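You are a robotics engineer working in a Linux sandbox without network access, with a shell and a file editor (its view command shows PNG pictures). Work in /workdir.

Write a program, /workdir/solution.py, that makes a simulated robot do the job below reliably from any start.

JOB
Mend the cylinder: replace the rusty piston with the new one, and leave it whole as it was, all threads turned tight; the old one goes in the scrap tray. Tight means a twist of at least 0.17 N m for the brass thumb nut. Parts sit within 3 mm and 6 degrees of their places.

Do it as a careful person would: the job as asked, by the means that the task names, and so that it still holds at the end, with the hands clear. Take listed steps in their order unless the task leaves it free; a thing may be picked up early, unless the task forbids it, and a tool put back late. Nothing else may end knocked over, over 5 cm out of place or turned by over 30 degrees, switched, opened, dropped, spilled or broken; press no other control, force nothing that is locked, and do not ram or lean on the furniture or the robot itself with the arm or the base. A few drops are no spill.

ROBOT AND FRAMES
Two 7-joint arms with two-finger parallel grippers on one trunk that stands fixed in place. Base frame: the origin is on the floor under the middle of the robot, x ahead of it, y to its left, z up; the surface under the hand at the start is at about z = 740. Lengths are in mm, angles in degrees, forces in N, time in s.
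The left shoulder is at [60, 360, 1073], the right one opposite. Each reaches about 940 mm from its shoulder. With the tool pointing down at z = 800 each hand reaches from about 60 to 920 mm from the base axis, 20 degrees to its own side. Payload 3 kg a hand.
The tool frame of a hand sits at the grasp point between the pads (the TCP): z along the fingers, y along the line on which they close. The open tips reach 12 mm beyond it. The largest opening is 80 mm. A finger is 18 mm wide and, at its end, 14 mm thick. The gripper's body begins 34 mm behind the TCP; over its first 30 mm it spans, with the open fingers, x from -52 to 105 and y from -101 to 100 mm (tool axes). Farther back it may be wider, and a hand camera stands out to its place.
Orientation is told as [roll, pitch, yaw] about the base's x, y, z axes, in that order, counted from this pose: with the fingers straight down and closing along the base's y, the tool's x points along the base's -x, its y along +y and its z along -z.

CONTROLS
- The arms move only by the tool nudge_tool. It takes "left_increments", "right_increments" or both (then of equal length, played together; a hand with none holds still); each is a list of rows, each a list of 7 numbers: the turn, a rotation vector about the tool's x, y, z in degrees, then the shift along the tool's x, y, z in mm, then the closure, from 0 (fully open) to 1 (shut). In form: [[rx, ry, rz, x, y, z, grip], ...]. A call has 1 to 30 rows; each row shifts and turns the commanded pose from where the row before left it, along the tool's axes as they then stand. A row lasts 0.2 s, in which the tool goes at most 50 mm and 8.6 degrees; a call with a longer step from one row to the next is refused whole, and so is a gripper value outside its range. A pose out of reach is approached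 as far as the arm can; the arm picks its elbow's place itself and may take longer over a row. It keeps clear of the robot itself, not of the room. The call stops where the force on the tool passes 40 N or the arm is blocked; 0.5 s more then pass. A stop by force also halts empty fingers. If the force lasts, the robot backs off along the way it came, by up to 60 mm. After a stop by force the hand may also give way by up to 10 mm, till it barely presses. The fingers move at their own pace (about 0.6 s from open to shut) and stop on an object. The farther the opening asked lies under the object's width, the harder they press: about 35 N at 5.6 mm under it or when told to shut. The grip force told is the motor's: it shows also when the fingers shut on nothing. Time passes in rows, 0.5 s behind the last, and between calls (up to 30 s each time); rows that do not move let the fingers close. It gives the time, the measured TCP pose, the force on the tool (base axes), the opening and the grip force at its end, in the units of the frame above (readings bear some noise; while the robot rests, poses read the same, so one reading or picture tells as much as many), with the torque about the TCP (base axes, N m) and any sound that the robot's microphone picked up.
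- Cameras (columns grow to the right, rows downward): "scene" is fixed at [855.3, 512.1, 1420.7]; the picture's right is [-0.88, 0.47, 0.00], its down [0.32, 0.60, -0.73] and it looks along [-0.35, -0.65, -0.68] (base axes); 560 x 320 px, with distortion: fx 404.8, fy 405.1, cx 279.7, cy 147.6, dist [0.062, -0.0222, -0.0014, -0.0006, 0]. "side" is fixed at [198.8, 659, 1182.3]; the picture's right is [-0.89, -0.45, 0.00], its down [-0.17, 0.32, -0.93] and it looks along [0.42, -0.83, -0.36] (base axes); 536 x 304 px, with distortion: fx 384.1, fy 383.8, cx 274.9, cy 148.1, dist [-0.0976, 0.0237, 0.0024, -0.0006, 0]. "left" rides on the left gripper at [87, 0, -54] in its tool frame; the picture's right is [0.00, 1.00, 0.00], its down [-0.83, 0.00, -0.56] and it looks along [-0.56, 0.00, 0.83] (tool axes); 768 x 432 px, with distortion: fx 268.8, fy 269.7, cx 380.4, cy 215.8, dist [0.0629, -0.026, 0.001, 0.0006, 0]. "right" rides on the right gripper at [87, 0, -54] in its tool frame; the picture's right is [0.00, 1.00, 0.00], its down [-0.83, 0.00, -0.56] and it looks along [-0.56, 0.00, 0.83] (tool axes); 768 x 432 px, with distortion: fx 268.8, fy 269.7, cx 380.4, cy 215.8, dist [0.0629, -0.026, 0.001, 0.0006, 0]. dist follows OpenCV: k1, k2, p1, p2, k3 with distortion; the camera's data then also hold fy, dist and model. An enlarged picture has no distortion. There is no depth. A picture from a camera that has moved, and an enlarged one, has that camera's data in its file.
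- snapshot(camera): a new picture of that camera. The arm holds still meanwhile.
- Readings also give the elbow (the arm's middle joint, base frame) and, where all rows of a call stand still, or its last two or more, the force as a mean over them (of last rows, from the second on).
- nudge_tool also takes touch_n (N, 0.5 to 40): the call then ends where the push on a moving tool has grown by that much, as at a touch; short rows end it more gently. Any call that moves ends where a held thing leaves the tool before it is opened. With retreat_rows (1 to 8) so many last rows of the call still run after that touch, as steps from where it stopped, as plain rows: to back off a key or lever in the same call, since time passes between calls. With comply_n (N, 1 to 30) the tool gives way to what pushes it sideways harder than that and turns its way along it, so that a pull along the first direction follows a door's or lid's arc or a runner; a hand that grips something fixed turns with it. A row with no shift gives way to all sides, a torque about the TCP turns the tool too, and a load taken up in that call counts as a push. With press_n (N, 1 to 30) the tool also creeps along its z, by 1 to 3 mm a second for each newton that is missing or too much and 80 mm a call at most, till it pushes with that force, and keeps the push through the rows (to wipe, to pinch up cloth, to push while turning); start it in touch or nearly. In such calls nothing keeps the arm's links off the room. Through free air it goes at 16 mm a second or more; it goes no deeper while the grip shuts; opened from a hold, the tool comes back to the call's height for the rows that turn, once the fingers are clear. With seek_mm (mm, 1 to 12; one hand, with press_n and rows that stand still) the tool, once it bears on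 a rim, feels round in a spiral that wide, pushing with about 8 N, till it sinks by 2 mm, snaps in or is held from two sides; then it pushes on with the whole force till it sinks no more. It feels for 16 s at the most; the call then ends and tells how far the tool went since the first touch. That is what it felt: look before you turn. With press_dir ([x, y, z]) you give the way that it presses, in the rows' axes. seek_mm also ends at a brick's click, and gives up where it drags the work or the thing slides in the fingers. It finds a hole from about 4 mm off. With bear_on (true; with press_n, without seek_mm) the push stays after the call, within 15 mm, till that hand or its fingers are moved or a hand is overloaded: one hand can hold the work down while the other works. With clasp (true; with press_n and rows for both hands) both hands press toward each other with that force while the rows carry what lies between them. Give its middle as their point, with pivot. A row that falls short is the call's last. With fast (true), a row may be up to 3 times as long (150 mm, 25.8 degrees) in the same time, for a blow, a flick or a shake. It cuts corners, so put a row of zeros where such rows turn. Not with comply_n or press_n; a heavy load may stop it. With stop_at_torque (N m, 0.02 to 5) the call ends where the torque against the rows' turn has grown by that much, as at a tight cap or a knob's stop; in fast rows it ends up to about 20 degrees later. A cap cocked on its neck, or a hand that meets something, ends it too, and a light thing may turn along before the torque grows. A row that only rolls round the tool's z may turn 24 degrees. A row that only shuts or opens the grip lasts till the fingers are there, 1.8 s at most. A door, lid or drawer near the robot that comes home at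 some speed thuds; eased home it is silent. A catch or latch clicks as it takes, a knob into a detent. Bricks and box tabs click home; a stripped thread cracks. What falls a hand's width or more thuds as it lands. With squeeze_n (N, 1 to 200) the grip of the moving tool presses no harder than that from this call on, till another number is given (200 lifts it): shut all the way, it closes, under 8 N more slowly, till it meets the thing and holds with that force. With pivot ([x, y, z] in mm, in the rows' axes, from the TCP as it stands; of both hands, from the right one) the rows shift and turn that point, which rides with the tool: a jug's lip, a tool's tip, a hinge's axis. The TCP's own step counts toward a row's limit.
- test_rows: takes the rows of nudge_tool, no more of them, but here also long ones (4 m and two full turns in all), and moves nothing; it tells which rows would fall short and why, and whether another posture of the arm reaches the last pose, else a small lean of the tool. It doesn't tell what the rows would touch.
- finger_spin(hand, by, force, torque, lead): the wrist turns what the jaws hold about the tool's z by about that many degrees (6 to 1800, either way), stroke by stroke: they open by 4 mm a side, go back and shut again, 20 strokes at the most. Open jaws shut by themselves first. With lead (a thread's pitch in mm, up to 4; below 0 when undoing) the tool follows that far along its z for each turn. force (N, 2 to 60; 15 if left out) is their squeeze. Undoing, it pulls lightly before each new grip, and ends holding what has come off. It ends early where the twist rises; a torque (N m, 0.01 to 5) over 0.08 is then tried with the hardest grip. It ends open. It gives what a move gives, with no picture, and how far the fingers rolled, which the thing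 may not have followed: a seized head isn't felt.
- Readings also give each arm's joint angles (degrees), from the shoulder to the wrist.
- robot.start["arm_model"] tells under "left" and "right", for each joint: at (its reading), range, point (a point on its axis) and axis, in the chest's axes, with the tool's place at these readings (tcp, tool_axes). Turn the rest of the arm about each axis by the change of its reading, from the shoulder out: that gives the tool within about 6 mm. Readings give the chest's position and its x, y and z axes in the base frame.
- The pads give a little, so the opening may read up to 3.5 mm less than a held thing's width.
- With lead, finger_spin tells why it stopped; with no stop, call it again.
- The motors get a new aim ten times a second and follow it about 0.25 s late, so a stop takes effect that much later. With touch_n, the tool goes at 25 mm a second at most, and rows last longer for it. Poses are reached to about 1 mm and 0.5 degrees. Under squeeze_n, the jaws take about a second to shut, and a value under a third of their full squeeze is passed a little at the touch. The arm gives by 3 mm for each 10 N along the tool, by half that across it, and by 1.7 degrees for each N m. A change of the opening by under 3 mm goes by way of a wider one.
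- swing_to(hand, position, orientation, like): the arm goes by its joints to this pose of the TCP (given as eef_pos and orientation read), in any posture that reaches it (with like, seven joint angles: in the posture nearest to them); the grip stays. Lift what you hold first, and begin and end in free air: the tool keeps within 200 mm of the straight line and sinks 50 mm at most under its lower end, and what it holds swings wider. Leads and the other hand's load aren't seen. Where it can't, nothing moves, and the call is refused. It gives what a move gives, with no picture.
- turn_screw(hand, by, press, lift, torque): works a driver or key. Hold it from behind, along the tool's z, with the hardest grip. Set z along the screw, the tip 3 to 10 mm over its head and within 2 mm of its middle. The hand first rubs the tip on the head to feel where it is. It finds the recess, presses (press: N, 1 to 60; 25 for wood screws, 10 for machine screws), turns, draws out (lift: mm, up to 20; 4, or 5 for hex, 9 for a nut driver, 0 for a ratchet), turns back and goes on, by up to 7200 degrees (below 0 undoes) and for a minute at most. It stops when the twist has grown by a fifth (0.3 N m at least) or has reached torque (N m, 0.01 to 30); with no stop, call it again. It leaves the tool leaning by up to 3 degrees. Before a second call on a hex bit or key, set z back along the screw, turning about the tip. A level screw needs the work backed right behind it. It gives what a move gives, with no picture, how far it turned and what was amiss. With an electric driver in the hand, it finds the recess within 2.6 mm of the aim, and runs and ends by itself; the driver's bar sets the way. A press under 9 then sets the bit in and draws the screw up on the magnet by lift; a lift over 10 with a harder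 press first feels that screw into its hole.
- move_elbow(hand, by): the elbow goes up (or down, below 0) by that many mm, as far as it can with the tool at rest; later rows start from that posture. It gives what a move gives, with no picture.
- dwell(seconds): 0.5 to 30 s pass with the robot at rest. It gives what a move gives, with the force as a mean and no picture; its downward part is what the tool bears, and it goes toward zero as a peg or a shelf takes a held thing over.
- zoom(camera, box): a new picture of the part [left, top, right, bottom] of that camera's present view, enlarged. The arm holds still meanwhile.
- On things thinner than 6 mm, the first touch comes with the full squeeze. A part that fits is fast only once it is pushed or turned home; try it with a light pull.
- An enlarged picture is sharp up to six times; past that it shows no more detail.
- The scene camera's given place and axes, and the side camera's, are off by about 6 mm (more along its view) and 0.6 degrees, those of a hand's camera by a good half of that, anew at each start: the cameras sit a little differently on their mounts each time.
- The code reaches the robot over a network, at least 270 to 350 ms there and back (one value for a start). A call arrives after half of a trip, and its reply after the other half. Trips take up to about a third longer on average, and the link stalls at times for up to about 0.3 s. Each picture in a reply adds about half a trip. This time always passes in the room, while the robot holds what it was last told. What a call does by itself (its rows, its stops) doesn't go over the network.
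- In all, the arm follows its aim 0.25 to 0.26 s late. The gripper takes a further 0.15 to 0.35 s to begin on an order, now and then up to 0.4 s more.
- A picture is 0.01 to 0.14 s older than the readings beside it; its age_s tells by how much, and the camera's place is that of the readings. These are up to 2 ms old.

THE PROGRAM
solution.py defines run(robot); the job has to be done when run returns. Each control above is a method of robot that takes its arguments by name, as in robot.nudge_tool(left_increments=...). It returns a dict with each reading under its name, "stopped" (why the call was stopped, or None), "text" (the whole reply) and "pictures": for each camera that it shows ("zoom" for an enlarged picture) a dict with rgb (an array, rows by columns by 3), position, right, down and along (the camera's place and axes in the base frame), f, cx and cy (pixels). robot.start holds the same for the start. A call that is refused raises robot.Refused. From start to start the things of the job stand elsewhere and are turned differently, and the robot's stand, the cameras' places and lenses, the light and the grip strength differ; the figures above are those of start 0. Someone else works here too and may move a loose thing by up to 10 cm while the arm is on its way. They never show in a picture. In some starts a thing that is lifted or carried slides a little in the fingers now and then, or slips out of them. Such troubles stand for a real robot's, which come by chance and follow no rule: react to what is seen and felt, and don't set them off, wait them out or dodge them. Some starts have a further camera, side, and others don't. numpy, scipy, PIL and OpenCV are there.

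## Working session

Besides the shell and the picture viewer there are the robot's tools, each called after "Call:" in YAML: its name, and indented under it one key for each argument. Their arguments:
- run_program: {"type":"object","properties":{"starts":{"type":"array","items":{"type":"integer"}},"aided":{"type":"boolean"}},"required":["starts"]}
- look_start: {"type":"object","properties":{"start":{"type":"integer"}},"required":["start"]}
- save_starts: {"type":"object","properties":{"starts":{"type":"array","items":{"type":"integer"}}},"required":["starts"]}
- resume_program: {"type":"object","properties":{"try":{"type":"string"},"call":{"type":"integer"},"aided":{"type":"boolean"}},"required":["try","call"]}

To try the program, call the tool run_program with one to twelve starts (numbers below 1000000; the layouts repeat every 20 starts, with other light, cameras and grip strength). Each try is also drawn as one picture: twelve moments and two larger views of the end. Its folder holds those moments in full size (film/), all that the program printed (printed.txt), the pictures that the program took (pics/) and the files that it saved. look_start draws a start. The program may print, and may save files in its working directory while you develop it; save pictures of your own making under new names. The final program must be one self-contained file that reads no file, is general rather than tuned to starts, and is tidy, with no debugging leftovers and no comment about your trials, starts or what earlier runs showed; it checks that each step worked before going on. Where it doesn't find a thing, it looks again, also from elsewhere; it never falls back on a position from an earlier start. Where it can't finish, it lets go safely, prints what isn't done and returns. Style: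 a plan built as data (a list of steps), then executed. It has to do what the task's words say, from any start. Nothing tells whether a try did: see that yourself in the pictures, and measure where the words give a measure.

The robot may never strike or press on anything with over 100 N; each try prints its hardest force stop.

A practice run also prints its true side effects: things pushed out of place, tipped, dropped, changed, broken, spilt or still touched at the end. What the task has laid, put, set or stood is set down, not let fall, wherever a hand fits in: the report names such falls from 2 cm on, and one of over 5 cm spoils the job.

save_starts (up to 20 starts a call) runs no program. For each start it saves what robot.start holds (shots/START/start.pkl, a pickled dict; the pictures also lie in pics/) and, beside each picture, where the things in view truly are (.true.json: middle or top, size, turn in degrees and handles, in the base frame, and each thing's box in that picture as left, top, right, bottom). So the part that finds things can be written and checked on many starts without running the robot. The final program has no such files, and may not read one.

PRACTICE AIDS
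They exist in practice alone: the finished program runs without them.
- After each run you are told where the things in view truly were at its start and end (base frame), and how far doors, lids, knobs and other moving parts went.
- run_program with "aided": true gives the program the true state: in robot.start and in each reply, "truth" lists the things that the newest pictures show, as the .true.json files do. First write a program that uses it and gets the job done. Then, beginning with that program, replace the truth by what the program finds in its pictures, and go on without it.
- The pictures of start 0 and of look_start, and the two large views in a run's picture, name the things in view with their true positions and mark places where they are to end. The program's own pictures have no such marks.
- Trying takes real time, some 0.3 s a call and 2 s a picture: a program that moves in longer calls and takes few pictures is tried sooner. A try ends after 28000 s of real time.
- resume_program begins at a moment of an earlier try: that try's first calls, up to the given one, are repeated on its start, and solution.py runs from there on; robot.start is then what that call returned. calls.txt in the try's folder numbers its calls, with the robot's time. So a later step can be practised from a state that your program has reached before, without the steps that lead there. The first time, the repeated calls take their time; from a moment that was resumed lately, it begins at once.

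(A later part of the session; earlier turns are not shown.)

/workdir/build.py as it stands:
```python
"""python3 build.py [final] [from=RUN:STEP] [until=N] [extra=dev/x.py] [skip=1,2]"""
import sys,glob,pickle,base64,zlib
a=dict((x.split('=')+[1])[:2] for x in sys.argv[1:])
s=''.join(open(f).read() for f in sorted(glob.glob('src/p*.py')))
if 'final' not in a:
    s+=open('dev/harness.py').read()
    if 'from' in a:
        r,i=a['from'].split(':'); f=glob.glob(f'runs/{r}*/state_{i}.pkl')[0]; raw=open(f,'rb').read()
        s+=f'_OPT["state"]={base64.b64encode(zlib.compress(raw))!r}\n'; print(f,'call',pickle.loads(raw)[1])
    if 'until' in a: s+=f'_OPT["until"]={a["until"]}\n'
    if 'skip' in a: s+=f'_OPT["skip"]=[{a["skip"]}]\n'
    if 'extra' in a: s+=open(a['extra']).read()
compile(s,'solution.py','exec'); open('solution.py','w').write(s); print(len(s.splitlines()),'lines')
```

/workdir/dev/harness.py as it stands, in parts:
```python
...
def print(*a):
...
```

```bash
cd /workdir && f=runs/027_start148/log.txt; awk '/STEP 3/{f=1} /STEP 4/{f=0} f' $f | sed -n '80,100p;114,140p;172,184p' | cut -c1-250 | sed 's/ J\[.*\] E\[[^]]*\]//'
```

```text
     fit_outline: brass n3 [582.64 412.34 754.48] yaw 0.00 tilt 0.0 miss 1.51 d [ 2.41  0.57 -2.53] 
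     measure: brass n3 [571.69 409.69 763.49] yaw 13.36 tilt 84.9 axis [0.97 0.23 0.09] (6.8s)
     settle: first nut fitted False proud 6.1 [571.69 409.69 763.49] yaw 13.36 tilt 84.9 
     pick: first nut -> mat: left [578.27 411.25 772.12] tyaw -76.6 lean 5.1 hold (0, 0, 7.5) short 8.0 exact False grip turn [ 69.28  69.28 -69.28] (61.3s)
  #92 t258.4 l n1  p[545.5, 444.9, 910.3] o[0.3, 0.1, -44.1] F[-0.01, -0.1, 0.15] Tz0.01 op26.0
  #93 t261.5 l n11  p[577.7, 412.4, 828.5] o[5.1, 0.0, -76.5] F[-0.1, -0.5, 0.6] Tz0.0 op26.0
  #94 zoom {'camera': 'left', 'box': [322, 168, 419, 281]}
     fit_outline: brass n1 [570.96 409.74 763.49] yaw 13.36 tilt 84.9 miss 0.22 d [-0.73  0.06  0.  ] 
  #95 t264.6 l n9 {'touch_n': 6.0} p[578.5, 410.5, 786.4] o[5.1, 0.0, -76.5] F[0.6, 0.1, -0.7] Tz0.01 op26.0
  #96 t266.0 l n3 {'touch_n': 6.0} p[576.5, 411.4, 772.8] o[5.1, 0.1, -77.0] F[-0.1, -0.5, 0.8] Tz0.0 op26.0
  #97 t267.0 l n1 {'touch_n': 6.0} p[577.4, 412.0, 773.0] o[4.5, 0.0, -76.4] F[-1.0, 0.0, -0.2] Tz-0.02 op26.0
  #98 t268.4 l n1 {'squeeze_n': 200.0} p[577.3, 411.9, 772.9] o[4.5, 0.0, -76.5] F[-0.16, -0.2, 0.25] Tz-0.03 op14.6
  #99 t269.8 l n3 {'touch_n': 9.0} p[576.4, 412.2, 781.0] o[4.5, 0.0, -76.5] F[0.1, 0.3, -0.4] Tz0.02 op14.6
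  #100 t274.5 l n16  p[579.5, 189.5, 804.9] o[4.7, -0.1, -76.5] F[0.0, -0.3, 0.1] Tz-0.03 op14.6
     carry: [571.88 188.05 764.09] yaw 13.50 tilt 85.5 
  #101 t276.5 l n6 {'touch_n': 4.0} p[577.6, 191.0, 782.8] o[4.8, -0.1, -76.5] F[0.5, -0.3, -1.0] Tz0.02 op14.6
  #102 t279.1 l n19 {'touch_n': 3.0} p[578.4, 190.8, 772.8] o[4.7, -0.1, -76.5] F[0.3, -0.4, 0.3] Tz-0.02 op14.6 STOP stopped in row 9 (left hand): TOUCH
  #103 t280.5 l n1  p[578.4, 190.8, 772.8] o[4.7, -0.1, -76.5] F[0.19, -0.12, -0.24] Tz0.02 op25.7
  #104 t281.9 l n3  p[577.5, 191.0, 826.8] o[4.7, -0.1, -76.5] F[0.6, 0.6, -0.7] Tz0.0 op25.7
  #105 t285.1 l n12  p[588.5, 113.2, 1010.0] o[0.0, 0.3, -24.9] F[0.3, 0.2, 0.0] Tz-0.06 op25.7
  #106 snapshot {'camera': 'left'}
  #116 zoom {'camera': 'left', 'box': [342, 179, 416, 249]}
     fit_outline: brass n3 [586.13 186.85 754.51] yaw 0.00 tilt 0.0 miss 1.53 d [ 3.37  0.24 -3.42] 
     measure: brass n3 [574.72 184.3  764.08] yaw 14.77 tilt 86.1 axis [0.96 0.25 0.07] (5.4s)
     settle: first nut fitted False proud 6.1 [574.72 184.3  764.08] yaw 14.77 tilt 86.1 
     pick: first nut -> mat: right [579.11 185.46 771.66] tyaw 14.8 lean 18.9 hold (0, 0, 7.0) short 7.5 exact False grip turn [  0. 105.   0.] (89.9s)
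  #117 t335.6 l n14  p[348.1, 480.2, 1098.9] o[0.1, 0.2, 0.0] F[-0.8, -0.4, -0.2] Tz-0.01 op25.7
  #118 t337.9 r n1  p[348.9, -479.0, 1099.8] o[-0.3, 0.1, 0.3] F[-0.11, 0.38, 0.13] Tz-0.02 op33.6
  #119 t343.7 r n25  p[580.8, 184.3, 828.1] o[0.1, -18.9, 14.6] F[-0.5, 0.2, 1.0] Tz-0.01 op33.6
  #120 zoom {'camera': 'right', 'box': [322, 146, 452, 275]}
     fit_outline: brass n1 [574.89 184.4  764.08] yaw 14.77 tilt 86.1 miss 0.18 d [0.17 0.1  0.  ] 
  #121 t346.8 r n9 {'touch_n': 6.0} p[579.3, 186.6, 785.7] o[0.1, -19.2, 15.0] F[0.0, 1.3, 0.1] Tz0.0 op33.6
  #122 t348.2 r n3 {'touch_n': 6.0} p[579.5, 185.5, 770.6] o[0.0, -18.7, 14.5] F[-0.3, -0.9, -0.2] Tz0.02 op33.6
  #123 t349.6 r n1 {'squeeze_n': 200.0} p[579.6, 185.5, 770.8] o[0.0, -18.7, 14.6] F[0.19, -0.07, -0.12] Tz-0.01 op23.9
  #124 t351.0 r n3 {'touch_n': 9.0} p[577.5, 184.2, 778.7] o[0.0, -18.7, 14.5] F[0.4, -0.9, -0.5] Tz-0.01 op23.9
  #125 t357.5 r n18  p[559.6, -202.6, 1155.6] o[0.0, 0.2, 90.2] F[1.3, 0.1, -0.6] Tz-0.02 op23.9
  #126 t359.4 l n1  p[346.9, 480.6, 1098.9] o[0.1, 0.2, 0.0] F[-0.11, -0.12, 0.19] Tz-0.01 op32.8
  #127 t364.1 l n19  p[563.3, 198.7, 1158.3] o[-52.4, -0.4, -0.1] F[0.3, -0.3, 0.2] Tz-0.01 op32.8
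  #128 t367.9 r n15  p[560.9, -10.7, 1050.0] o[0.0, -52.3, 89.9] F[0.0, -0.1, 0.0] Tz-0.04 op0.1
     TEXT time: 367.9 | right joints allow a turn about the tool's z of: [230.0, -90.0] | heard: thud
  #129 t368.9 l n1  p[563.4, 198.7, 1158.2] o[-52.3, -0.4, -0.2] F[0.24, -0.31, -0.02] Tz0.01 op32.8 STOP stopped in row 1 (right hand): the held thing left the tool
  #130 t372.3 l n13  p[559.3, 201.2, 1157.1] o[0.0, 0.1, 0.1] F[-0.2, -0.3, 0.5] Tz-0.03 op32.8
  #131 t373.9 r n1  p[560.6, -10.2, 1050.9] o[-0.1, -52.3, 89.9] F[0.03, -0.19, 0.03] Tz0.03 op33.0
  #132 t378.1 r n17  p[560.4, -204.8, 1152.5] o[0.1, -0.1, 89.9] F[-1.4, -0.1, -0.6] Tz-0.01 op33.0
  #133 t381.5 l n13  p[351.7, 477.6, 1099.5] o[-0.3, 0.1, 0.0] F[0.5, -0.7, -0.6] Tz-0.04 op32.8
Setback while trying to take off the first nut: the first nut slipped out of the fingers.
  #134 t384.7 r n12  p[434.6, -0.2, 1010.7] o[0.0, 0.0, -5.1] F[0.0, -1.2, 0.1] Tz0.04 op33.0
  #135 snapshot {'camera': 'right'}
     settle: first nut fitted False proud 6.1 [ 557.57 -186.07  767.  ] tyaw -90.0 lean 0.0 
     pick: first nut -> mat: right [ 557.57 -186.07  767.5 ] tyaw 45.0 lean 0.0 hold (0, 0, 7.0) short 7.5 exact False grip turn [  -0. -180.   -0.] (10.8s)
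  #156 t430.8 r n8  p[556.5, -184.3, 823.4] o[0.3, -0.3, 44.6] F[-0.7, 0.0, 0.4] Tz0.0 op33.0
  #157 zoom {'camera': 'right', 'box': [321, 172, 438, 290]}
     fit_outline: brass n1 [ 557.45 -186.37  767.  ] tyaw -90.0 lean 0.0 miss 0.11 d [-0.11 -0.29  0.  ] 
  #158 t433.9 r n9 {'touch_n': 6.0} p[558.1, -186.5, 780.8] o[0.1, -0.1, 44.9] F[-0.1, 0.0, -0.3] Tz0.0 op33.0
  #159 t435.3 r n3 {'touch_n': 6.0} p[556.6, -187.2, 768.1] o[0.1, -0.1, 44.9] F[0.1, -0.6, -0.4] Tz-0.01 op33.0
  #160 t436.3 r n1 {'touch_n': 6.0} p[557.4, -186.2, 767.7] o[-0.4, 0.1, 45.4] F[-0.1, 0.2, -0.1] Tz0.03 op33.0
  #161 t437.7 r n1 {'squeeze_n': 200.0} p[557.3, -186.3, 768.0] o[-0.4, 0.1, 45.4] F[-0.07, 0.26, 0.11] Tz0.0 op23.8
  #162 t439.1 r n3 {'touch_n': 9.0} p[557.3, -186.2, 776.4] o[-0.4, 0.1, 45.4] F[0.4, 0.5, -1.5] Tz-0.03 op23.8
  #163 t443.6 r n13  p[555.1, -189.7, 919.6] o[-0.4, 0.1, 42.8] F[-1.7, -0.7, 0.7] Tz0.0 op0.0 STOP stopped in row 7 (right hand): the held thing left the tool
Setback while trying to take off the first nut: the first nut slipped out of the fingers.
  #164 t445.0 r n1  p[555.4, -189.0, 918.8] o[-0.4, 0.2, 42.8] F[0.01, 0.16, 0.16] Tz0.03 op9.9
```

```bash
cd /workdir && ls start0/pics my | head -60; ls runs | head -20
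```

```text
my:
a.png
l7.png
m_left0.png
m_left1.png
m_right0.png
m_right1.png
m_scene0.png
m_scene1.png
t.png
t1.png

start0/pics:
000_left.json
000_left.png
000_right.json
000_right.png
000_scene.json
000_scene.png
000_side.json
000_side.png
002_start0
003_start0
004_start0
005_start0
006_start0
007_start0
008_start0
009_start0
010_start0
010_start21
010_start22
010_start23
011_start24
011_start25
011_start26
011_start27
011_start28
011_start29
011_start30
011_start31
```

View /workdir/runs/027_start148/film.png

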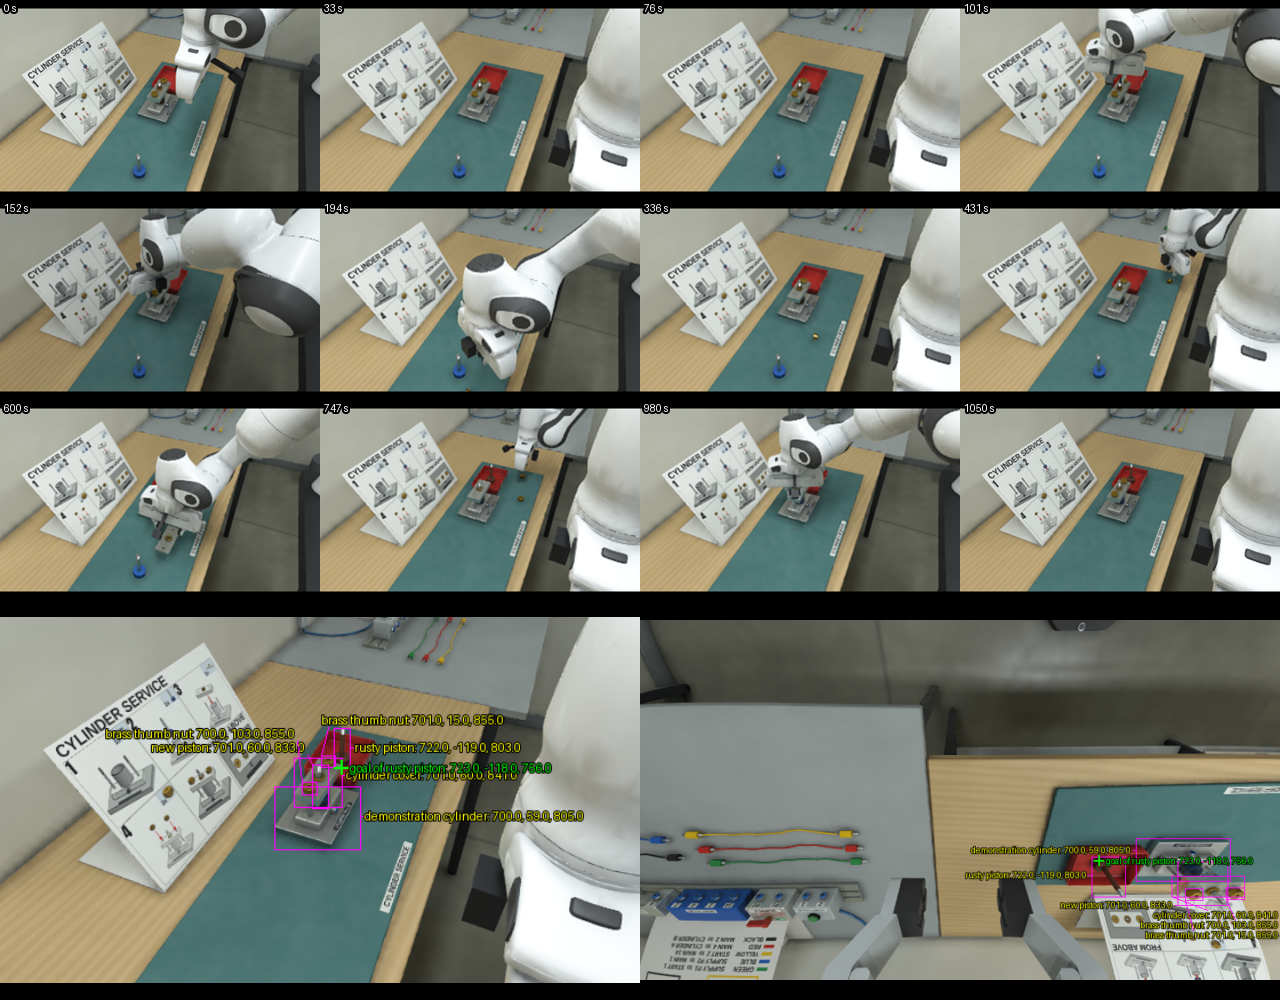

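```bash
cd /workdir && cp solution.py solution_027.py && cat > solution.py <<'EOF'
from PIL import Image
def run(robot):
    import numpy as np
    p = robot.start["pictures"]["right"]
    for cam in ("left", "right"):
        p = robot.start["pictures"][cam]
        pts = np.array([[x, y, z] for x, z in ((800, 745), (925, 1000)) for y in (-180, 200)], float) - p["position"]
        u = p["f"] * (pts @ p["right"]) / (pts @ p["along"]) + p["cx"]
        v = p["f"] * (pts @ p["down"]) / (pts @ p["along"]) + p["cy"]
        print(cam, u.round(), v.round())
    for cam in robot.start["pictures"]:
        Image.fromarray(robot.start["pictures"][cam]["rgb"]).save(f"full_{cam}.png")
    z = robot.zoom(camera="scene", box=[10, 10, 270, 260])["pictures"]["zoom"]
    Image.fromarray(z["rgb"]).save("leaflet.png")
EOF
```

```text
(no output)
```

Call:
run_program:
  starts: [148]
  aided: true

```text
start 148: the program ran to its end; ended at 1 s after 1 calls; force stops 0; side effects: none; picture: runs/028_start148/film.png
truly, at the start (base frame, mm): demonstration cylinder middle [701.0, 59.0, 805.0], turned -89.0 degrees; new piston middle [636.0, 357.0, 799.0], turned -27.0 degrees; cylinder cover middle [701.0, 59.0, 841.0], turned -89.0 degrees; brass thumb nut middle [700.0, 103.0, 855.0], turned -89.0 degrees; brass thumb nut middle [701.0, 15.0, 855.0], turned -89.0 degrees; rusty piston middle [701.0, 59.0, 833.0], turned -89.0 degrees; scrap tray top [723.0, -118.0, 756.0], turned 92.0 degrees; cylinder service board middle [655.0, 130.0, 746.0], turned -88.0 degrees; scrap tray middle [723.0, -118.0, 767.0], turned -88.0 degrees
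truly, at the end (base frame, mm): demonstration cylinder middle [701.0, 59.0, 805.0], turned -89.0 degrees; new piston middle [636.0, 357.0, 799.0], turned -27.0 degrees; cylinder cover middle [701.0, 59.0, 841.0], turned -89.0 degrees; brass thumb nut middle [700.0, 103.0, 855.0], turned -89.0 degrees; brass thumb nut middle [701.0, 15.0, 855.0], turned -89.0 degrees; rusty piston middle [701.0, 59.0, 833.0], turned -89.0 degrees; scrap tray top [723.0, -118.0, 756.0], turned 92.0 degrees; cylinder service board middle [655.0, 130.0, 746.0], turned -88.0 degrees; scrap tray middle [723.0, -118.0, 767.0], turned -88.0 degrees
left [156. 366.  66. 360.] [274. 274. 489. 489.]
right [355. 564. 345. 638.] [227. 227. 422. 422.]
```

```bash
cd /workdir && python3 build.py final && ls runs/028_start148
```

```text
1872 lines
calls.txt
film
film.png
full_left.png
full_right.png
full_scene.png
full_side.png
leaflet.png
pics
printed.txt
solution.py
```

View /workdir/runs/028_start148/leaflet.png

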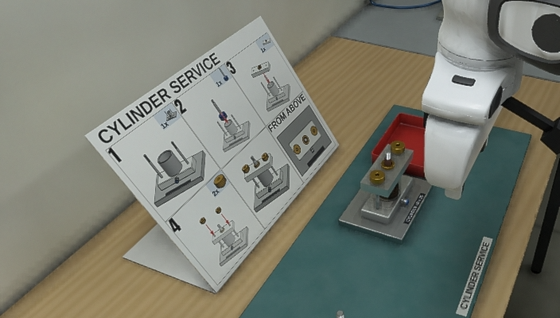

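```bash
cd /workdir && grep -n "open(\|pickle\|truth\|_OPT\|debug\|trial\|earlier run\|sleep\|finger_spin\|print(" solution.py; awk 'length>120' solution.py | wc -l; tail -62 solution.py; md5sum solution.py; cp solution.py final_029.py
```

```text
1821:                print(f"While stopping: {trouble}")
1861:            print(f"Setback while trying to {step.words}: {setback}.")
1870:            print("Not done: " + "; ".join(later.words for later in PLAN[index:]) + ".")
1872:    print("The cylinder is mended.")
0
            if self.load:
                self.arm.creep(raised(self.arm.pose, TABLE_LEVEL - self.arm.pose[2, 3]), 4.0, 3.0)
                self.let_go()

    def give_up(self):
        """Put down whatever is held and take the hands away."""
        for action in (self.recover, self.put_load_away, self.stand_clear):
            try:
                action()
            except Exception as trouble:
                print(f"While stopping: {trouble}")


@dataclass(frozen=True)
class Step:
    words: str
    skill: callable
    subjects: tuple = ()


PLAN = [
    Step("find the cylinder and the tray", Job.survey),
    Step("calibrate the hand cameras", Job.calibrate),
    Step("find the new piston", Job.find_spare, ("new piston",)),
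    Step("take off the first nut", Job.set_aside, ("first nut",)),
    Step("take off the second nut", Job.set_aside, ("second nut",)),
    Step("take off the cover", Job.set_aside, ("cover",)),
    Step("put the rusty piston in the tray", Job.scrap, ("rusty piston",)),
    Step("fit the new piston", Job.fit, ("new piston",)),
    Step("fit the cover", Job.fit, ("cover",)),
    Step("screw on the first nut", Job.screw_on, ("first nut",)),
    Step("screw on the second nut", Job.screw_on, ("second nut",)),
    Step("draw the cover down flat", Job.seat_cover),
    Step("tighten the first nut", Job.tighten, ("first nut",)),
    Step("tighten the second nut", Job.tighten, ("second nut",)),
    Step("take the hands away", Job.stand_clear),
]
ATTEMPTS = 10


def carry_out(job, step):
    """Try a step until it works; gives whether it did."""
    job.tried.clear()
    for attempt in range(ATTEMPTS):
        try:
            if attempt:
                job.recover(afresh=attempt % 3 == 0)
            step.skill(job, *step.subjects)
            return True
        except Exception as setback:
            print(f"Setback while trying to {step.words}: {setback}.")
    return False


def run(robot):
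    job = Job(robot)
    for index, step in enumerate(PLAN):
        if not carry_out(job, step):
            job.give_up()
            print("Not done: " + "; ".join(later.words for later in PLAN[index:]) + ".")
            return
    print("The cylinder is mended.")
9c99b35e61cd04b2aa0a00caeaf48fc8  solution.py
```

Call:
run_program:
  starts: [160,161,172,173,174,175,176,177,178,179,184,188]

```text
start 160: the program ran to its end; ended at 709 s after 317 calls; force stops 0; side effects: none; picture: runs/029_start160/film.png
truly, at the start (base frame, mm): demonstration cylinder middle [517.0, 32.0, 805.0], turned -100.0 degrees; new piston middle [601.0, 180.0, 799.0], turned 34.0 degrees; cylinder cover middle [517.0, 32.0, 841.0], turned -100.0 degrees; brass thumb nut middle [525.0, 75.0, 855.0], turned -100.0 degrees; brass thumb nut middle [510.0, -12.0, 855.0], turned -100.0 degrees; rusty piston middle [517.0, 32.0, 833.0], turned -100.0 degrees; scrap tray top [628.0, -216.0, 756.0], turned 93.0 degrees; scrap tray middle [628.0, -216.0, 767.0], turned -87.0 degrees; cylinder service board middle [555.0, 30.0, 746.0], turned -87.0 degrees
truly, at the end (base frame, mm): demonstration cylinder middle [518.0, 32.0, 805.0], turned -100.0 degrees; new piston middle [518.0, 32.0, 833.0], turned 39.0 degrees; cylinder cover middle [518.0, 32.0, 841.0], turned -100.0 degrees; brass thumb nut middle [525.0, 75.0, 855.0], turned -102.0 degrees; brass thumb nut middle [510.0, -11.0, 855.0], turned 79.0 degrees; rusty piston middle [628.0, -216.0, 803.0], turned -102.0 degrees; scrap tray top [628.0, -216.0, 756.0], turned 93.0 degrees; yellow light sensor middle [494.0, 718.0, 749.0], turned -15.0 degrees
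The cylinder is mended.

start 161: the program ran to its end; ended at 730 s after 340 calls; force stops 0; side effects: none; picture: runs/029_start161/film.png
truly, at the start (base frame, mm): demonstration cylinder middle [665.0, 10.0, 805.0], turned -65.0 degrees; new piston middle [843.0, 146.0, 799.0], turned -16.0 degrees; cylinder cover middle [665.0, 10.0, 841.0], turned -65.0 degrees; brass thumb nut middle [646.0, 49.0, 855.0], turned -65.0 degrees; brass thumb nut middle [683.0, -30.0, 855.0], turned -65.0 degrees; rusty piston middle [665.0, 10.0, 833.0], turned -65.0 degrees; scrap tray top [757.0, -242.0, 756.0], turned 89.0 degrees; scrap tray middle [757.0, -242.0, 767.0], turned -91.0 degrees; cylinder service board middle [701.0, 9.0, 746.0], turned -91.0 degrees
truly, at the end (base frame, mm): demonstration cylinder middle [665.0, 10.0, 805.0], turned -65.0 degrees; new piston middle [665.0, 10.0, 833.0], turned -20.0 degrees; cylinder cover middle [664.0, 9.0, 841.0], turned -65.0 degrees; brass thumb nut middle [646.0, 49.0, 855.0], turned 34.0 degrees; brass thumb nut middle [684.0, -30.0, 855.0], turned 46.0 degrees; rusty piston middle [757.0, -242.0, 803.0], turned -63.0 degrees; scrap tray top [757.0, -242.0, 756.0], turned 89.0 degrees
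Setback while trying to take off the second nut: the second nut slipped out of the fingers.
The cylinder is mended.

start 172: the program ran to its end; ended at 762 s after 362 calls; force stops 0; side effects: none; picture: runs/029_start172/film.png
truly, at the start (base frame, mm): demonstration cylinder middle [681.0, 80.0, 805.0], turned -88.0 degrees; new piston middle [631.0, 254.0, 799.0], turned -146.0 degrees; cylinder cover middle [681.0, 80.0, 841.0], turned -88.0 degrees; brass thumb nut middle [680.0, 124.0, 855.0], turned -88.0 degrees; brass thumb nut middle [683.0, 36.0, 855.0], turned -88.0 degrees; rusty piston middle [681.0, 80.0, 833.0], turned -88.0 degrees; scrap tray top [724.0, -125.0, 756.0], turned 92.0 degrees; scrap tray middle [724.0, -125.0, 767.0], turned -88.0 degrees; cylinder service board middle [657.0, 123.0, 746.0], turned -88.0 degrees
truly, at the end (base frame, mm): demonstration cylinder middle [681.0, 80.0, 805.0], turned -88.0 degrees; new piston middle [682.0, 80.0, 833.0], turned -144.0 degrees; cylinder cover middle [682.0, 80.0, 841.0], turned -88.0 degrees; brass thumb nut middle [680.0, 124.0, 855.0], turned 30.0 degrees; brass thumb nut middle [683.0, 36.0, 855.0], turned 44.0 degrees; rusty piston middle [724.0, -124.0, 803.0], turned -92.0 degrees; scrap tray top [724.0, -125.0, 756.0], turned 92.0 degrees
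Setback while trying to take off the first nut: the first nut slipped out of the fingers.
Setback while trying to screw on the second nut: the second nut slipped out of the fingers.
The cylinder is mended.

start 173: the program ran to its end; ended at 786 s after 343 calls; force stops 0; side effects: none; picture: runs/029_start173/film.png
truly, at the start (base frame, mm): demonstration cylinder middle [552.0, 22.0, 805.0], turned -90.0 degrees; new piston middle [656.0, -114.0, 799.0], turned 105.0 degrees; cylinder cover middle [552.0, 22.0, 841.0], turned -90.0 degrees; brass thumb nut middle [552.0, 66.0, 855.0], turned -90.0 degrees; brass thumb nut middle [552.0, -22.0, 855.0], turned -90.0 degrees; rusty piston middle [552.0, 22.0, 833.0], turned -90.0 degrees; scrap tray top [682.0, -291.0, 756.0], turned 54.0 degrees; cylinder service board middle [591.0, -157.0, 746.0], turned -88.0 degrees; scrap tray middle [682.0, -291.0, 767.0], turned -126.0 degrees
truly, at the end (base frame, mm): demonstration cylinder middle [552.0, 22.0, 805.0], turned -90.0 degrees; new piston middle [552.0, 22.0, 833.0], turned 105.0 degrees; cylinder cover middle [552.0, 22.0, 841.0], turned -90.0 degrees; brass thumb nut middle [552.0, 66.0, 855.0], turned 20.0 degrees; brass thumb nut middle [552.0, -22.0, 855.0], turned 20.0 degrees; rusty piston middle [680.0, -290.0, 803.0], turned -95.0 degrees; scrap tray top [682.0, -291.0, 756.0], turned 54.0 degrees; yellow light sensor middle [544.0, 619.0, 749.0], turned -15.0 degrees
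Setback while trying to fit the cover: the cover is not as it was last seen.
The cylinder is mended.

start 174: the program ran to its end; ended at 711 s after 318 calls; force stops 0; side effects: none; picture: runs/029_start174/film.png
truly, at the start (base frame, mm): demonstration cylinder middle [610.0, 3.0, 805.0], turned -96.0 degrees; new piston middle [742.0, 115.0, 799.0], turned -80.0 degrees; cylinder cover middle [610.0, 3.0, 841.0], turned -96.0 degrees; brass thumb nut middle [615.0, 46.0, 855.0], turned -96.0 degrees; brass thumb nut middle [605.0, -41.0, 855.0], turned -96.0 degrees; rusty piston middle [610.0, 3.0, 833.0], turned -96.0 degrees; scrap tray top [639.0, -260.0, 756.0], turned 89.0 degrees; scrap tray middle [639.0, -260.0, 767.0], turned -91.0 degrees; cylinder service board middle [585.0, -9.0, 746.0], turned -91.0 degrees
truly, at the end (base frame, mm): demonstration cylinder middle [610.0, 3.0, 805.0], turned -96.0 degrees; new piston middle [610.0, 3.0, 833.0], turned -82.0 degrees; cylinder cover middle [610.0, 3.0, 841.0], turned -96.0 degrees; brass thumb nut middle [615.0, 47.0, 855.0], turned 57.0 degrees; brass thumb nut middle [605.0, -41.0, 855.0], turned 18.0 degrees; rusty piston middle [638.0, -258.0, 803.0], turned -107.0 degrees; scrap tray top [639.0, -260.0, 756.0], turned 89.0 degrees
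The cylinder is mended.

start 175: the program ran to its end; ended at 920 s after 420 calls; force stops 0; side effects: none; picture: runs/029_start175/film.png
truly, at the start (base frame, mm): demonstration cylinder middle [529.0, 38.0, 805.0], turned -79.0 degrees; new piston middle [751.0, 163.0, 778.0], turned 22.0 degrees; cylinder cover middle [529.0, 38.0, 841.0], turned -79.0 degrees; brass thumb nut middle [520.0, 82.0, 855.0], turned -79.0 degrees; brass thumb nut middle [537.0, -5.0, 855.0], turned -79.0 degrees; rusty piston middle [529.0, 38.0, 833.0], turned -79.0 degrees; scrap tray top [588.0, -235.0, 756.0], turned 88.0 degrees; scrap tray middle [588.0, -235.0, 767.0], turned -92.0 degrees; cylinder service board middle [535.0, 16.0, 746.0], turned -92.0 degrees
truly, at the end (base frame, mm): demonstration cylinder middle [529.0, 38.0, 805.0], turned -79.0 degrees; new piston middle [529.0, 38.0, 833.0], turned -92.0 degrees; cylinder cover middle [529.0, 38.0, 841.0], turned -79.0 degrees; brass thumb nut middle [520.0, 81.0, 855.0], turned 20.0 degrees; brass thumb nut middle [537.0, -5.0, 855.0], turned 110.0 degrees; rusty piston middle [587.0, -233.0, 803.0], turned -78.0 degrees; scrap tray top [588.0, -235.0, 756.0], turned 88.0 degrees; yellow light sensor middle [494.0, 668.0, 749.0], turned -15.0 degrees
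Setback while trying to fit the new piston: the new piston does not sit in the fingers as it should.
Setback while trying to screw on the first nut: the first nut does not come away with the fingers.
The cylinder is mended.

start 176: the program ran to its end; ended at 734 s after 335 calls; force stops 0; side effects: none; picture: runs/029_start176/film.png
truly, at the start (base frame, mm): demonstration cylinder middle [619.0, 4.0, 805.0], turned -91.0 degrees; new piston middle [556.0, 162.0, 799.0], turned -71.0 degrees; cylinder cover middle [619.0, 4.0, 841.0], turned -91.0 degrees; brass thumb nut middle [620.0, 48.0, 855.0], turned -91.0 degrees; brass thumb nut middle [618.0, -40.0, 855.0], turned -91.0 degrees; rusty piston middle [619.0, 4.0, 833.0], turned -91.0 degrees; scrap tray top [665.0, -254.0, 756.0], turned 92.0 degrees; scrap tray middle [665.0, -254.0, 767.0], turned -88.0 degrees; cylinder service board middle [598.0, -6.0, 746.0], turned -88.0 degrees
truly, at the end (base frame, mm): demonstration cylinder middle [619.0, 4.0, 805.0], turned -91.0 degrees; new piston middle [619.0, 4.0, 833.0], turned -73.0 degrees; cylinder cover middle [619.0, 4.0, 841.0], turned -91.0 degrees; brass thumb nut middle [619.0, 48.0, 855.0], turned 94.0 degrees; brass thumb nut middle [618.0, -40.0, 855.0], turned 34.0 degrees; rusty piston middle [665.0, -253.0, 803.0], turned -90.0 degrees; scrap tray top [665.0, -254.0, 756.0], turned 91.0 degrees; yellow light sensor middle [544.0, 619.0, 749.0], turned -15.0 degrees
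The cylinder is mended.

start 177: the program ran to its end; ended at 759 s after 359 calls; force stops 0; side effects: none; picture: runs/029_start177/film.png
truly, at the start (base frame, mm): demonstration cylinder middle [667.0, 205.0, 805.0], turned -47.0 degrees; new piston middle [765.0, 428.0, 799.0], turned 94.0 degrees; cylinder cover middle [667.0, 205.0, 841.0], turned -47.0 degrees; brass thumb nut middle [637.0, 237.0, 855.0], turned -47.0 degrees; brass thumb nut middle [697.0, 173.0, 855.0], turned -47.0 degrees; rusty piston middle [667.0, 205.0, 833.0], turned -47.0 degrees; scrap tray top [721.0, -91.0, 756.0], turned 91.0 degrees; scrap tray middle [721.0, -91.0, 767.0], turned -89.0 degrees; cylinder service board middle [655.0, 157.0, 746.0], turned -89.0 degrees
truly, at the end (base frame, mm): demonstration cylinder middle [667.0, 205.0, 805.0], turned -47.0 degrees; new piston middle [666.0, 206.0, 833.0], turned 92.0 degrees; cylinder cover middle [667.0, 205.0, 841.0], turned -48.0 degrees; brass thumb nut middle [637.0, 238.0, 855.0], turned 71.0 degrees; brass thumb nut middle [697.0, 173.0, 855.0], turned 73.0 degrees; rusty piston middle [720.0, -93.0, 803.0], turned -45.0 degrees; scrap tray top [721.0, -91.0, 756.0], turned 91.0 degrees
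The cylinder is mended.

start 178: the program ran to its end; ended at 871 s after 405 calls; force stops 0; side effects: none; picture: runs/029_start178/film.png
truly, at the start (base frame, mm): demonstration cylinder middle [645.0, -144.0, 805.0], turned -79.0 degrees; new piston middle [753.0, 36.0, 799.0], turned -77.0 degrees; cylinder cover middle [645.0, -144.0, 841.0], turned -79.0 degrees; brass thumb nut middle [637.0, -101.0, 855.0], turned -79.0 degrees; brass thumb nut middle [654.0, -187.0, 855.0], turned -79.0 degrees; rusty piston middle [645.0, -144.0, 833.0], turned -79.0 degrees; scrap tray top [646.0, -338.0, 756.0], turned 89.0 degrees; cylinder service board middle [591.0, -87.0, 746.0], turned -91.0 degrees; scrap tray middle [646.0, -338.0, 767.0], turned -91.0 degrees; cylinder leaflet middle [932.0, -115.0, 873.0], turned -91.0 degrees
truly, at the end (base frame, mm): demonstration cylinder middle [646.0, -144.0, 805.0], turned -79.0 degrees; new piston middle [646.0, -144.0, 833.0], turned -82.0 degrees; cylinder cover middle [645.0, -144.0, 841.0], turned -79.0 degrees; brass thumb nut middle [637.0, -101.0, 855.0], turned -44.0 degrees; brass thumb nut middle [654.0, -187.0, 855.0], turned 100.0 degrees; rusty piston middle [644.0, -337.0, 803.0], turned -77.0 degrees; scrap tray top [646.0, -338.0, 756.0], turned 89.0 degrees; yellow light sensor middle [544.0, 618.0, 749.0], turned -15.0 degrees
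Setback while trying to fit the cover: the cover slipped out of the fingers.
The cylinder is mended.

start 179: the program ran to its end; ended at 804 s after 364 calls; force stops 0; side effects: none; picture: runs/029_start179/film.png
truly, at the start (base frame, mm): demonstration cylinder middle [514.0, -139.0, 805.0], turned -112.0 degrees; new piston middle [753.0, -40.0, 778.0], turned -121.0 degrees; cylinder cover middle [514.0, -139.0, 841.0], turned -112.0 degrees; brass thumb nut middle [531.0, -98.0, 855.0], turned -112.0 degrees; brass thumb nut middle [498.0, -179.0, 855.0], turned -112.0 degrees; rusty piston middle [514.0, -139.0, 833.0], turned -112.0 degrees; scrap tray top [603.0, -332.0, 756.0], turned 92.0 degrees; cylinder service board middle [535.0, -84.0, 746.0], turned -88.0 degrees; scrap tray middle [603.0, -332.0, 767.0], turned -88.0 degrees
truly, at the end (base frame, mm): demonstration cylinder middle [513.0, -138.0, 805.0], turned -112.0 degrees; new piston middle [513.0, -138.0, 833.0], turned -63.0 degrees; cylinder cover middle [513.0, -139.0, 841.0], turned -112.0 degrees; brass thumb nut middle [529.0, -98.0, 855.0], turned 5.0 degrees; brass thumb nut middle [496.0, -179.0, 855.0], turned 20.0 degrees; rusty piston middle [598.0, -333.0, 803.0], turned -119.0 degrees; scrap tray top [603.0, -332.0, 756.0], turned 92.0 degrees; yellow light sensor middle [494.0, 619.0, 749.0], turned -15.0 degrees; scrap tray middle [603.0, -332.0, 767.0], turned -88.0 degrees
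The cylinder is mended.

start 184: the program ran to its end; ended at 686 s after 311 calls; force stops 0; side effects: none; picture: runs/029_start184/film.png
truly, at the start (base frame, mm): demonstration cylinder middle [495.0, -128.0, 805.0], turned -100.0 degrees; new piston middle [625.0, -89.0, 799.0], turned -173.0 degrees; cylinder cover middle [495.0, -128.0, 841.0], turned -100.0 degrees; brass thumb nut middle [503.0, -85.0, 855.0], turned -100.0 degrees; brass thumb nut middle [487.0, -171.0, 855.0], turned -100.0 degrees; rusty piston middle [495.0, -128.0, 833.0], turned -100.0 degrees; scrap tray top [547.0, -334.0, 756.0], turned 90.0 degrees; scrap tray middle [547.0, -334.0, 767.0], turned -90.0 degrees; cylinder leaflet middle [824.0, -84.0, 873.0], turned -75.0 degrees; cylinder service board middle [486.0, -84.0, 746.0], turned -90.0 degrees
truly, at the end (base frame, mm): demonstration cylinder middle [495.0, -128.0, 805.0], turned -101.0 degrees; new piston middle [494.0, -128.0, 833.0], turned -168.0 degrees; cylinder cover middle [495.0, -128.0, 841.0], turned -101.0 degrees; brass thumb nut middle [503.0, -85.0, 855.0], turned 32.0 degrees; brass thumb nut middle [487.0, -171.0, 855.0], turned 17.0 degrees; rusty piston middle [545.0, -333.0, 803.0], turned -105.0 degrees; scrap tray top [547.0, -334.0, 756.0], turned 90.0 degrees; yellow light sensor middle [444.0, 668.0, 749.0], turned -15.0 degrees; scrap tray middle [547.0, -334.0, 767.0], turned -90.0 degrees
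The cylinder is mended.

start 188: the program ran to its end; ended at 745 s after 329 calls; force stops 0; side effects: none; picture: runs/029_start188/film.png
truly, at the start (base frame, mm): demonstration cylinder middle [701.0, 59.0, 805.0], turned -89.0 degrees; new piston middle [636.0, 357.0, 799.0], turned -27.0 degrees; cylinder cover middle [701.0, 59.0, 841.0], turned -89.0 degrees; brass thumb nut middle [700.0, 103.0, 855.0], turned -89.0 degrees; brass thumb nut middle [701.0, 15.0, 855.0], turned -89.0 degrees; rusty piston middle [701.0, 59.0, 833.0], turned -89.0 degrees; scrap tray top [723.0, -118.0, 756.0], turned 92.0 degrees; scrap tray middle [723.0, -118.0, 767.0], turned -88.0 degrees; cylinder service board middle [655.0, 130.0, 746.0], turned -88.0 degrees
truly, at the end (base frame, mm): demonstration cylinder middle [701.0, 59.0, 805.0], turned -89.0 degrees; new piston middle [701.0, 59.0, 833.0], turned -27.0 degrees; cylinder cover middle [701.0, 59.0, 841.0], turned -89.0 degrees; brass thumb nut middle [700.0, 103.0, 855.0], turned 35.0 degrees; brass thumb nut middle [701.0, 15.0, 855.0], turned 37.0 degrees; rusty piston middle [722.0, -118.0, 803.0], turned -89.0 degrees; scrap tray top [723.0, -118.0, 756.0], turned 92.0 degrees
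The cylinder is mended.
```

```bash
cd /workdir; ls runs/029_start175 runs/029_start175/film | head -40; ls runs/029_start175/pics | wc -l; sed -n '150,156p' runs/029_start175/calls.txt | cut -c1-300; cat dev/e6.py; python3 - <<'EOF'
from PIL import Image, ImageDraw
import glob
fs=sorted(glob.glob('runs/029_start*/film.png'))
sheet=Image.new('RGB',(4*400,3*300))
for i,f in enumerate(fs):
    last=sorted(glob.glob(f.replace('film.png','film/*')))
    im=Image.open(f).crop((960,408,1280,592)).resize((400,230),Image.LANCZOS)
    sheet.paste(im,(i%4*400,i//4*300+20)); ImageDraw.Draw(sheet).text((i%4*400+4,i//4*300+4),f[5:-9])
sheet.save('my/ends_029.png')
EOF
```

```text
runs/029_start175:
calls.txt
film
film.png
pics
printed.txt
solution.py

runs/029_start175/film:
00_0s.png
01_44s.png
02_72s.png
03_113s.png
04_166s.png
05_215s.png
06_303s.png
07_376s.png
08_530s.png
09_734s.png
10_818s.png
11_920s.png
202
150 356.3 s nudge_tool
151 356.6 s zoom
152 359.6 s nudge_tool
153 360.1 s snapshot
154 366.6 s nudge_tool
155 367.9 s nudge_tool
156 372.8 s nudge_tool


def _after(job):
    for way, nuts in ((1, job.bench.nuts[:1]), (-1, job.bench.nuts[1:])) if job.arms[0].shoulder[0] * 1000 % 2 < 1 else ((-1, job.bench.nuts[:1]), (1, job.bench.nuts[1:])):
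        for nut in nuts:
            job.reach_for_nut(nut)
            arm = job.arm
            arm.set_jaws(0, squeeze_n=FULL_SQUEEZE)
            y0, out = arm.yaw(), []
            for i in range(9):
                arm.play(arm.roll_rows(1.0 * way, 1.0) + [arm.row()] * 2)
                out.append(f"{y0 - arm.yaw():.1f}:{arm.twist:.2f}")
            print("CURVE", nut.name, way, *out)
            job.leave_nut(nut)
    job.stand_clear()


_OPT["after"] = _after
```

```bash
cd /workdir && python3 - <<'EOF'
from PIL import Image, ImageDraw
import glob
fs=sorted(glob.glob('runs/029_start*/film'))
sheet=Image.new('RGB',(4*420,3*250))
for i,f in enumerate(fs):
    im=Image.open(sorted(glob.glob(f+'/*'))[-1]).convert('RGB'); im=im.resize((420,240),Image.LANCZOS)
    sheet.paste(im,(i%4*420,i//4*250+10)); ImageDraw.Draw(sheet).text((i%4*420+4,i//4*250),f[9:-5])
sheet.save('my/ends_029b.png')
EOF
ls runs/029_start175/pics | grep png | tr '\n' ' '
```

```text
000_left.png 000_right.png 000_scene.png 000_side.png 004_right.png 006_zoom.png 009_zoom.png 011_zoom.png 014_zoom.png 016_zoom.png 020_zoom.png 023_zoom.png 025_zoom.png 028_zoom.png 030_zoom.png 033_left.png 035_left.png 038_left.png 040_zoom.png 043_zoom.png 045_zoom.png 048_left.png 051_zoom.png 087_zoom.png 089_zoom.png 095_zoom.png 097_left.png 100_zoom.png 129_zoom.png 132_zoom.png 137_zoom.png 140_left.png 143_zoom.png 149_zoom.png 151_zoom.png 156_zoom.png 159_left.png 163_zoom.png 170_right.png 177_right.png 179_right.png 181_zoom.png 183_zoom.png 186_zoom.png 188_right.png 192_zoom.png 220_right.png 222_right.png 224_right.png 226_zoom.png 229_zoom.png 231_zoom.png 233_zoom.png 238_zoom.png 240_zoom.png 241_zoom.png 246_zoom.png 254_right.png 256_right.png 259_right.png 261_zoom.png 263_zoom.png 265_zoom.png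 267_zoom.png 273_zoom.png 275_zoom.png 276_zoom.png 285_right.png 288_zoom.png 295_zoom.png 297_zoom.png 298_zoom.png 307_right.png 312_zoom.png 317_zoom.png 322_left.png 324_left.png 326_left.png 329_zoom.png 331_zoom.png 333_zoom.png 335_zoom.png 340_zoom.png 342_zoom.png 343_zoom.png 349_zoom.png 373_zoom.png 376_left.png 378_zoom.png 384_zoom.png 386_zoom.png 387_zoom.png 412_zoom.png 414_zoom.png 422_zoom.png 424_zoom.png 431_zoom.png 433_zoom.png 455_zoom.png 457_zoom.png 471_zoom.png 
```

View /workdir/my/ends_029b.png

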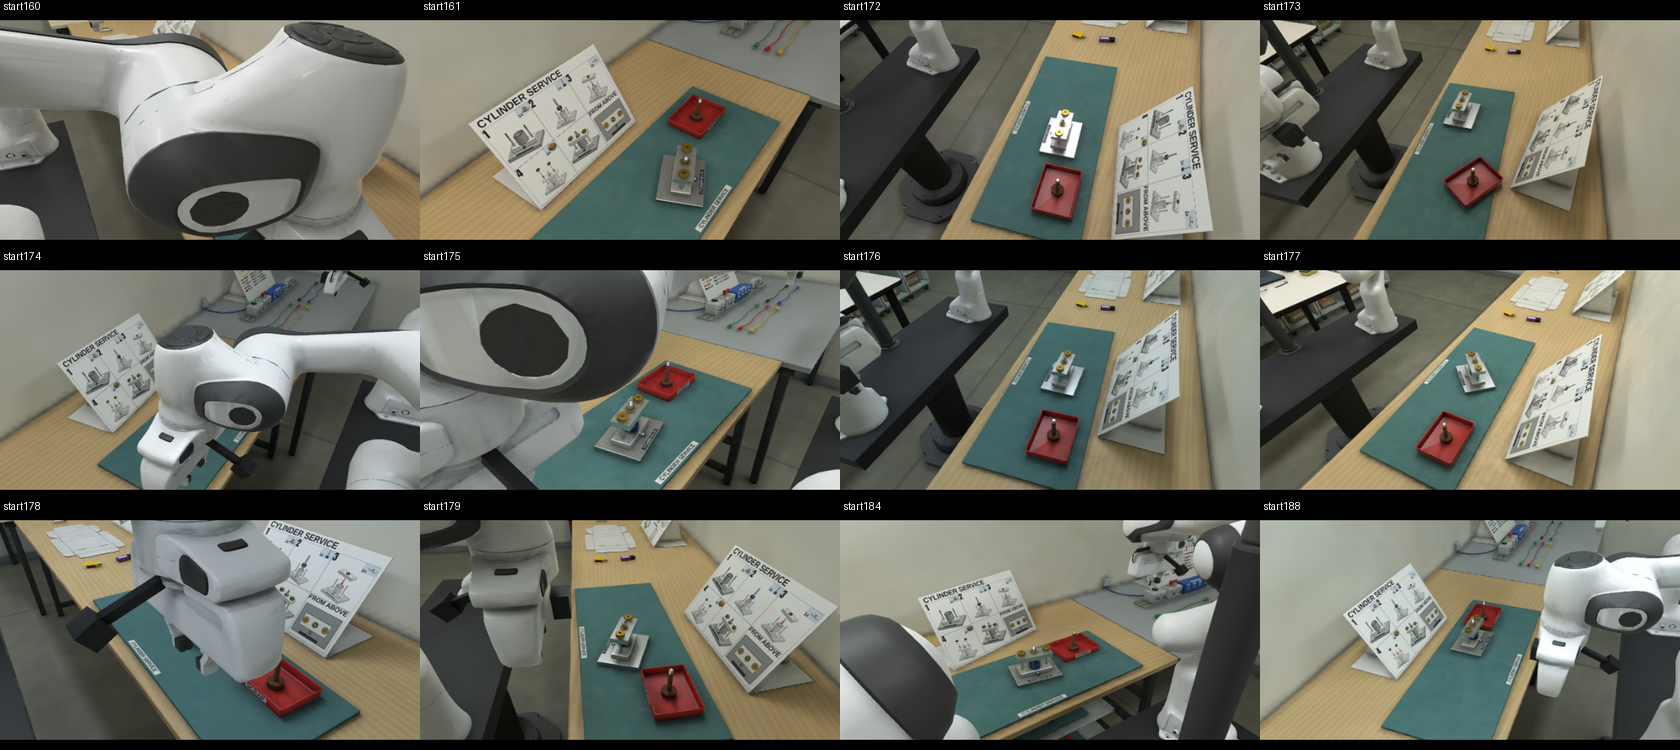

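```bash
cd /workdir && python3 - <<'EOF'
from PIL import Image, ImageDraw
import glob
items=[]
for s in (160,174,178):
    z=sorted(glob.glob(f'runs/029_start{s}/pics/*zoom.png')); items+= z[-2:]
items+=[f'runs/029_start175/pics/{n}_zoom.png' for n in (238,240,241,246,312,317)]
sheet=Image.new('RGB',(6*280,2*300))
for i,f in enumerate(items):
    im=Image.open(f).convert('RGB'); im.thumbnail((278,280))
    sheet.paste(im,(i%6*280,i//6*300+14)); ImageDraw.Draw(sheet).text((i%6*280+4,i//6*300),f[9:].replace('/pics/',' '))
sheet.save('my/close_029.png')
EOF
```

```text
(no output)
```

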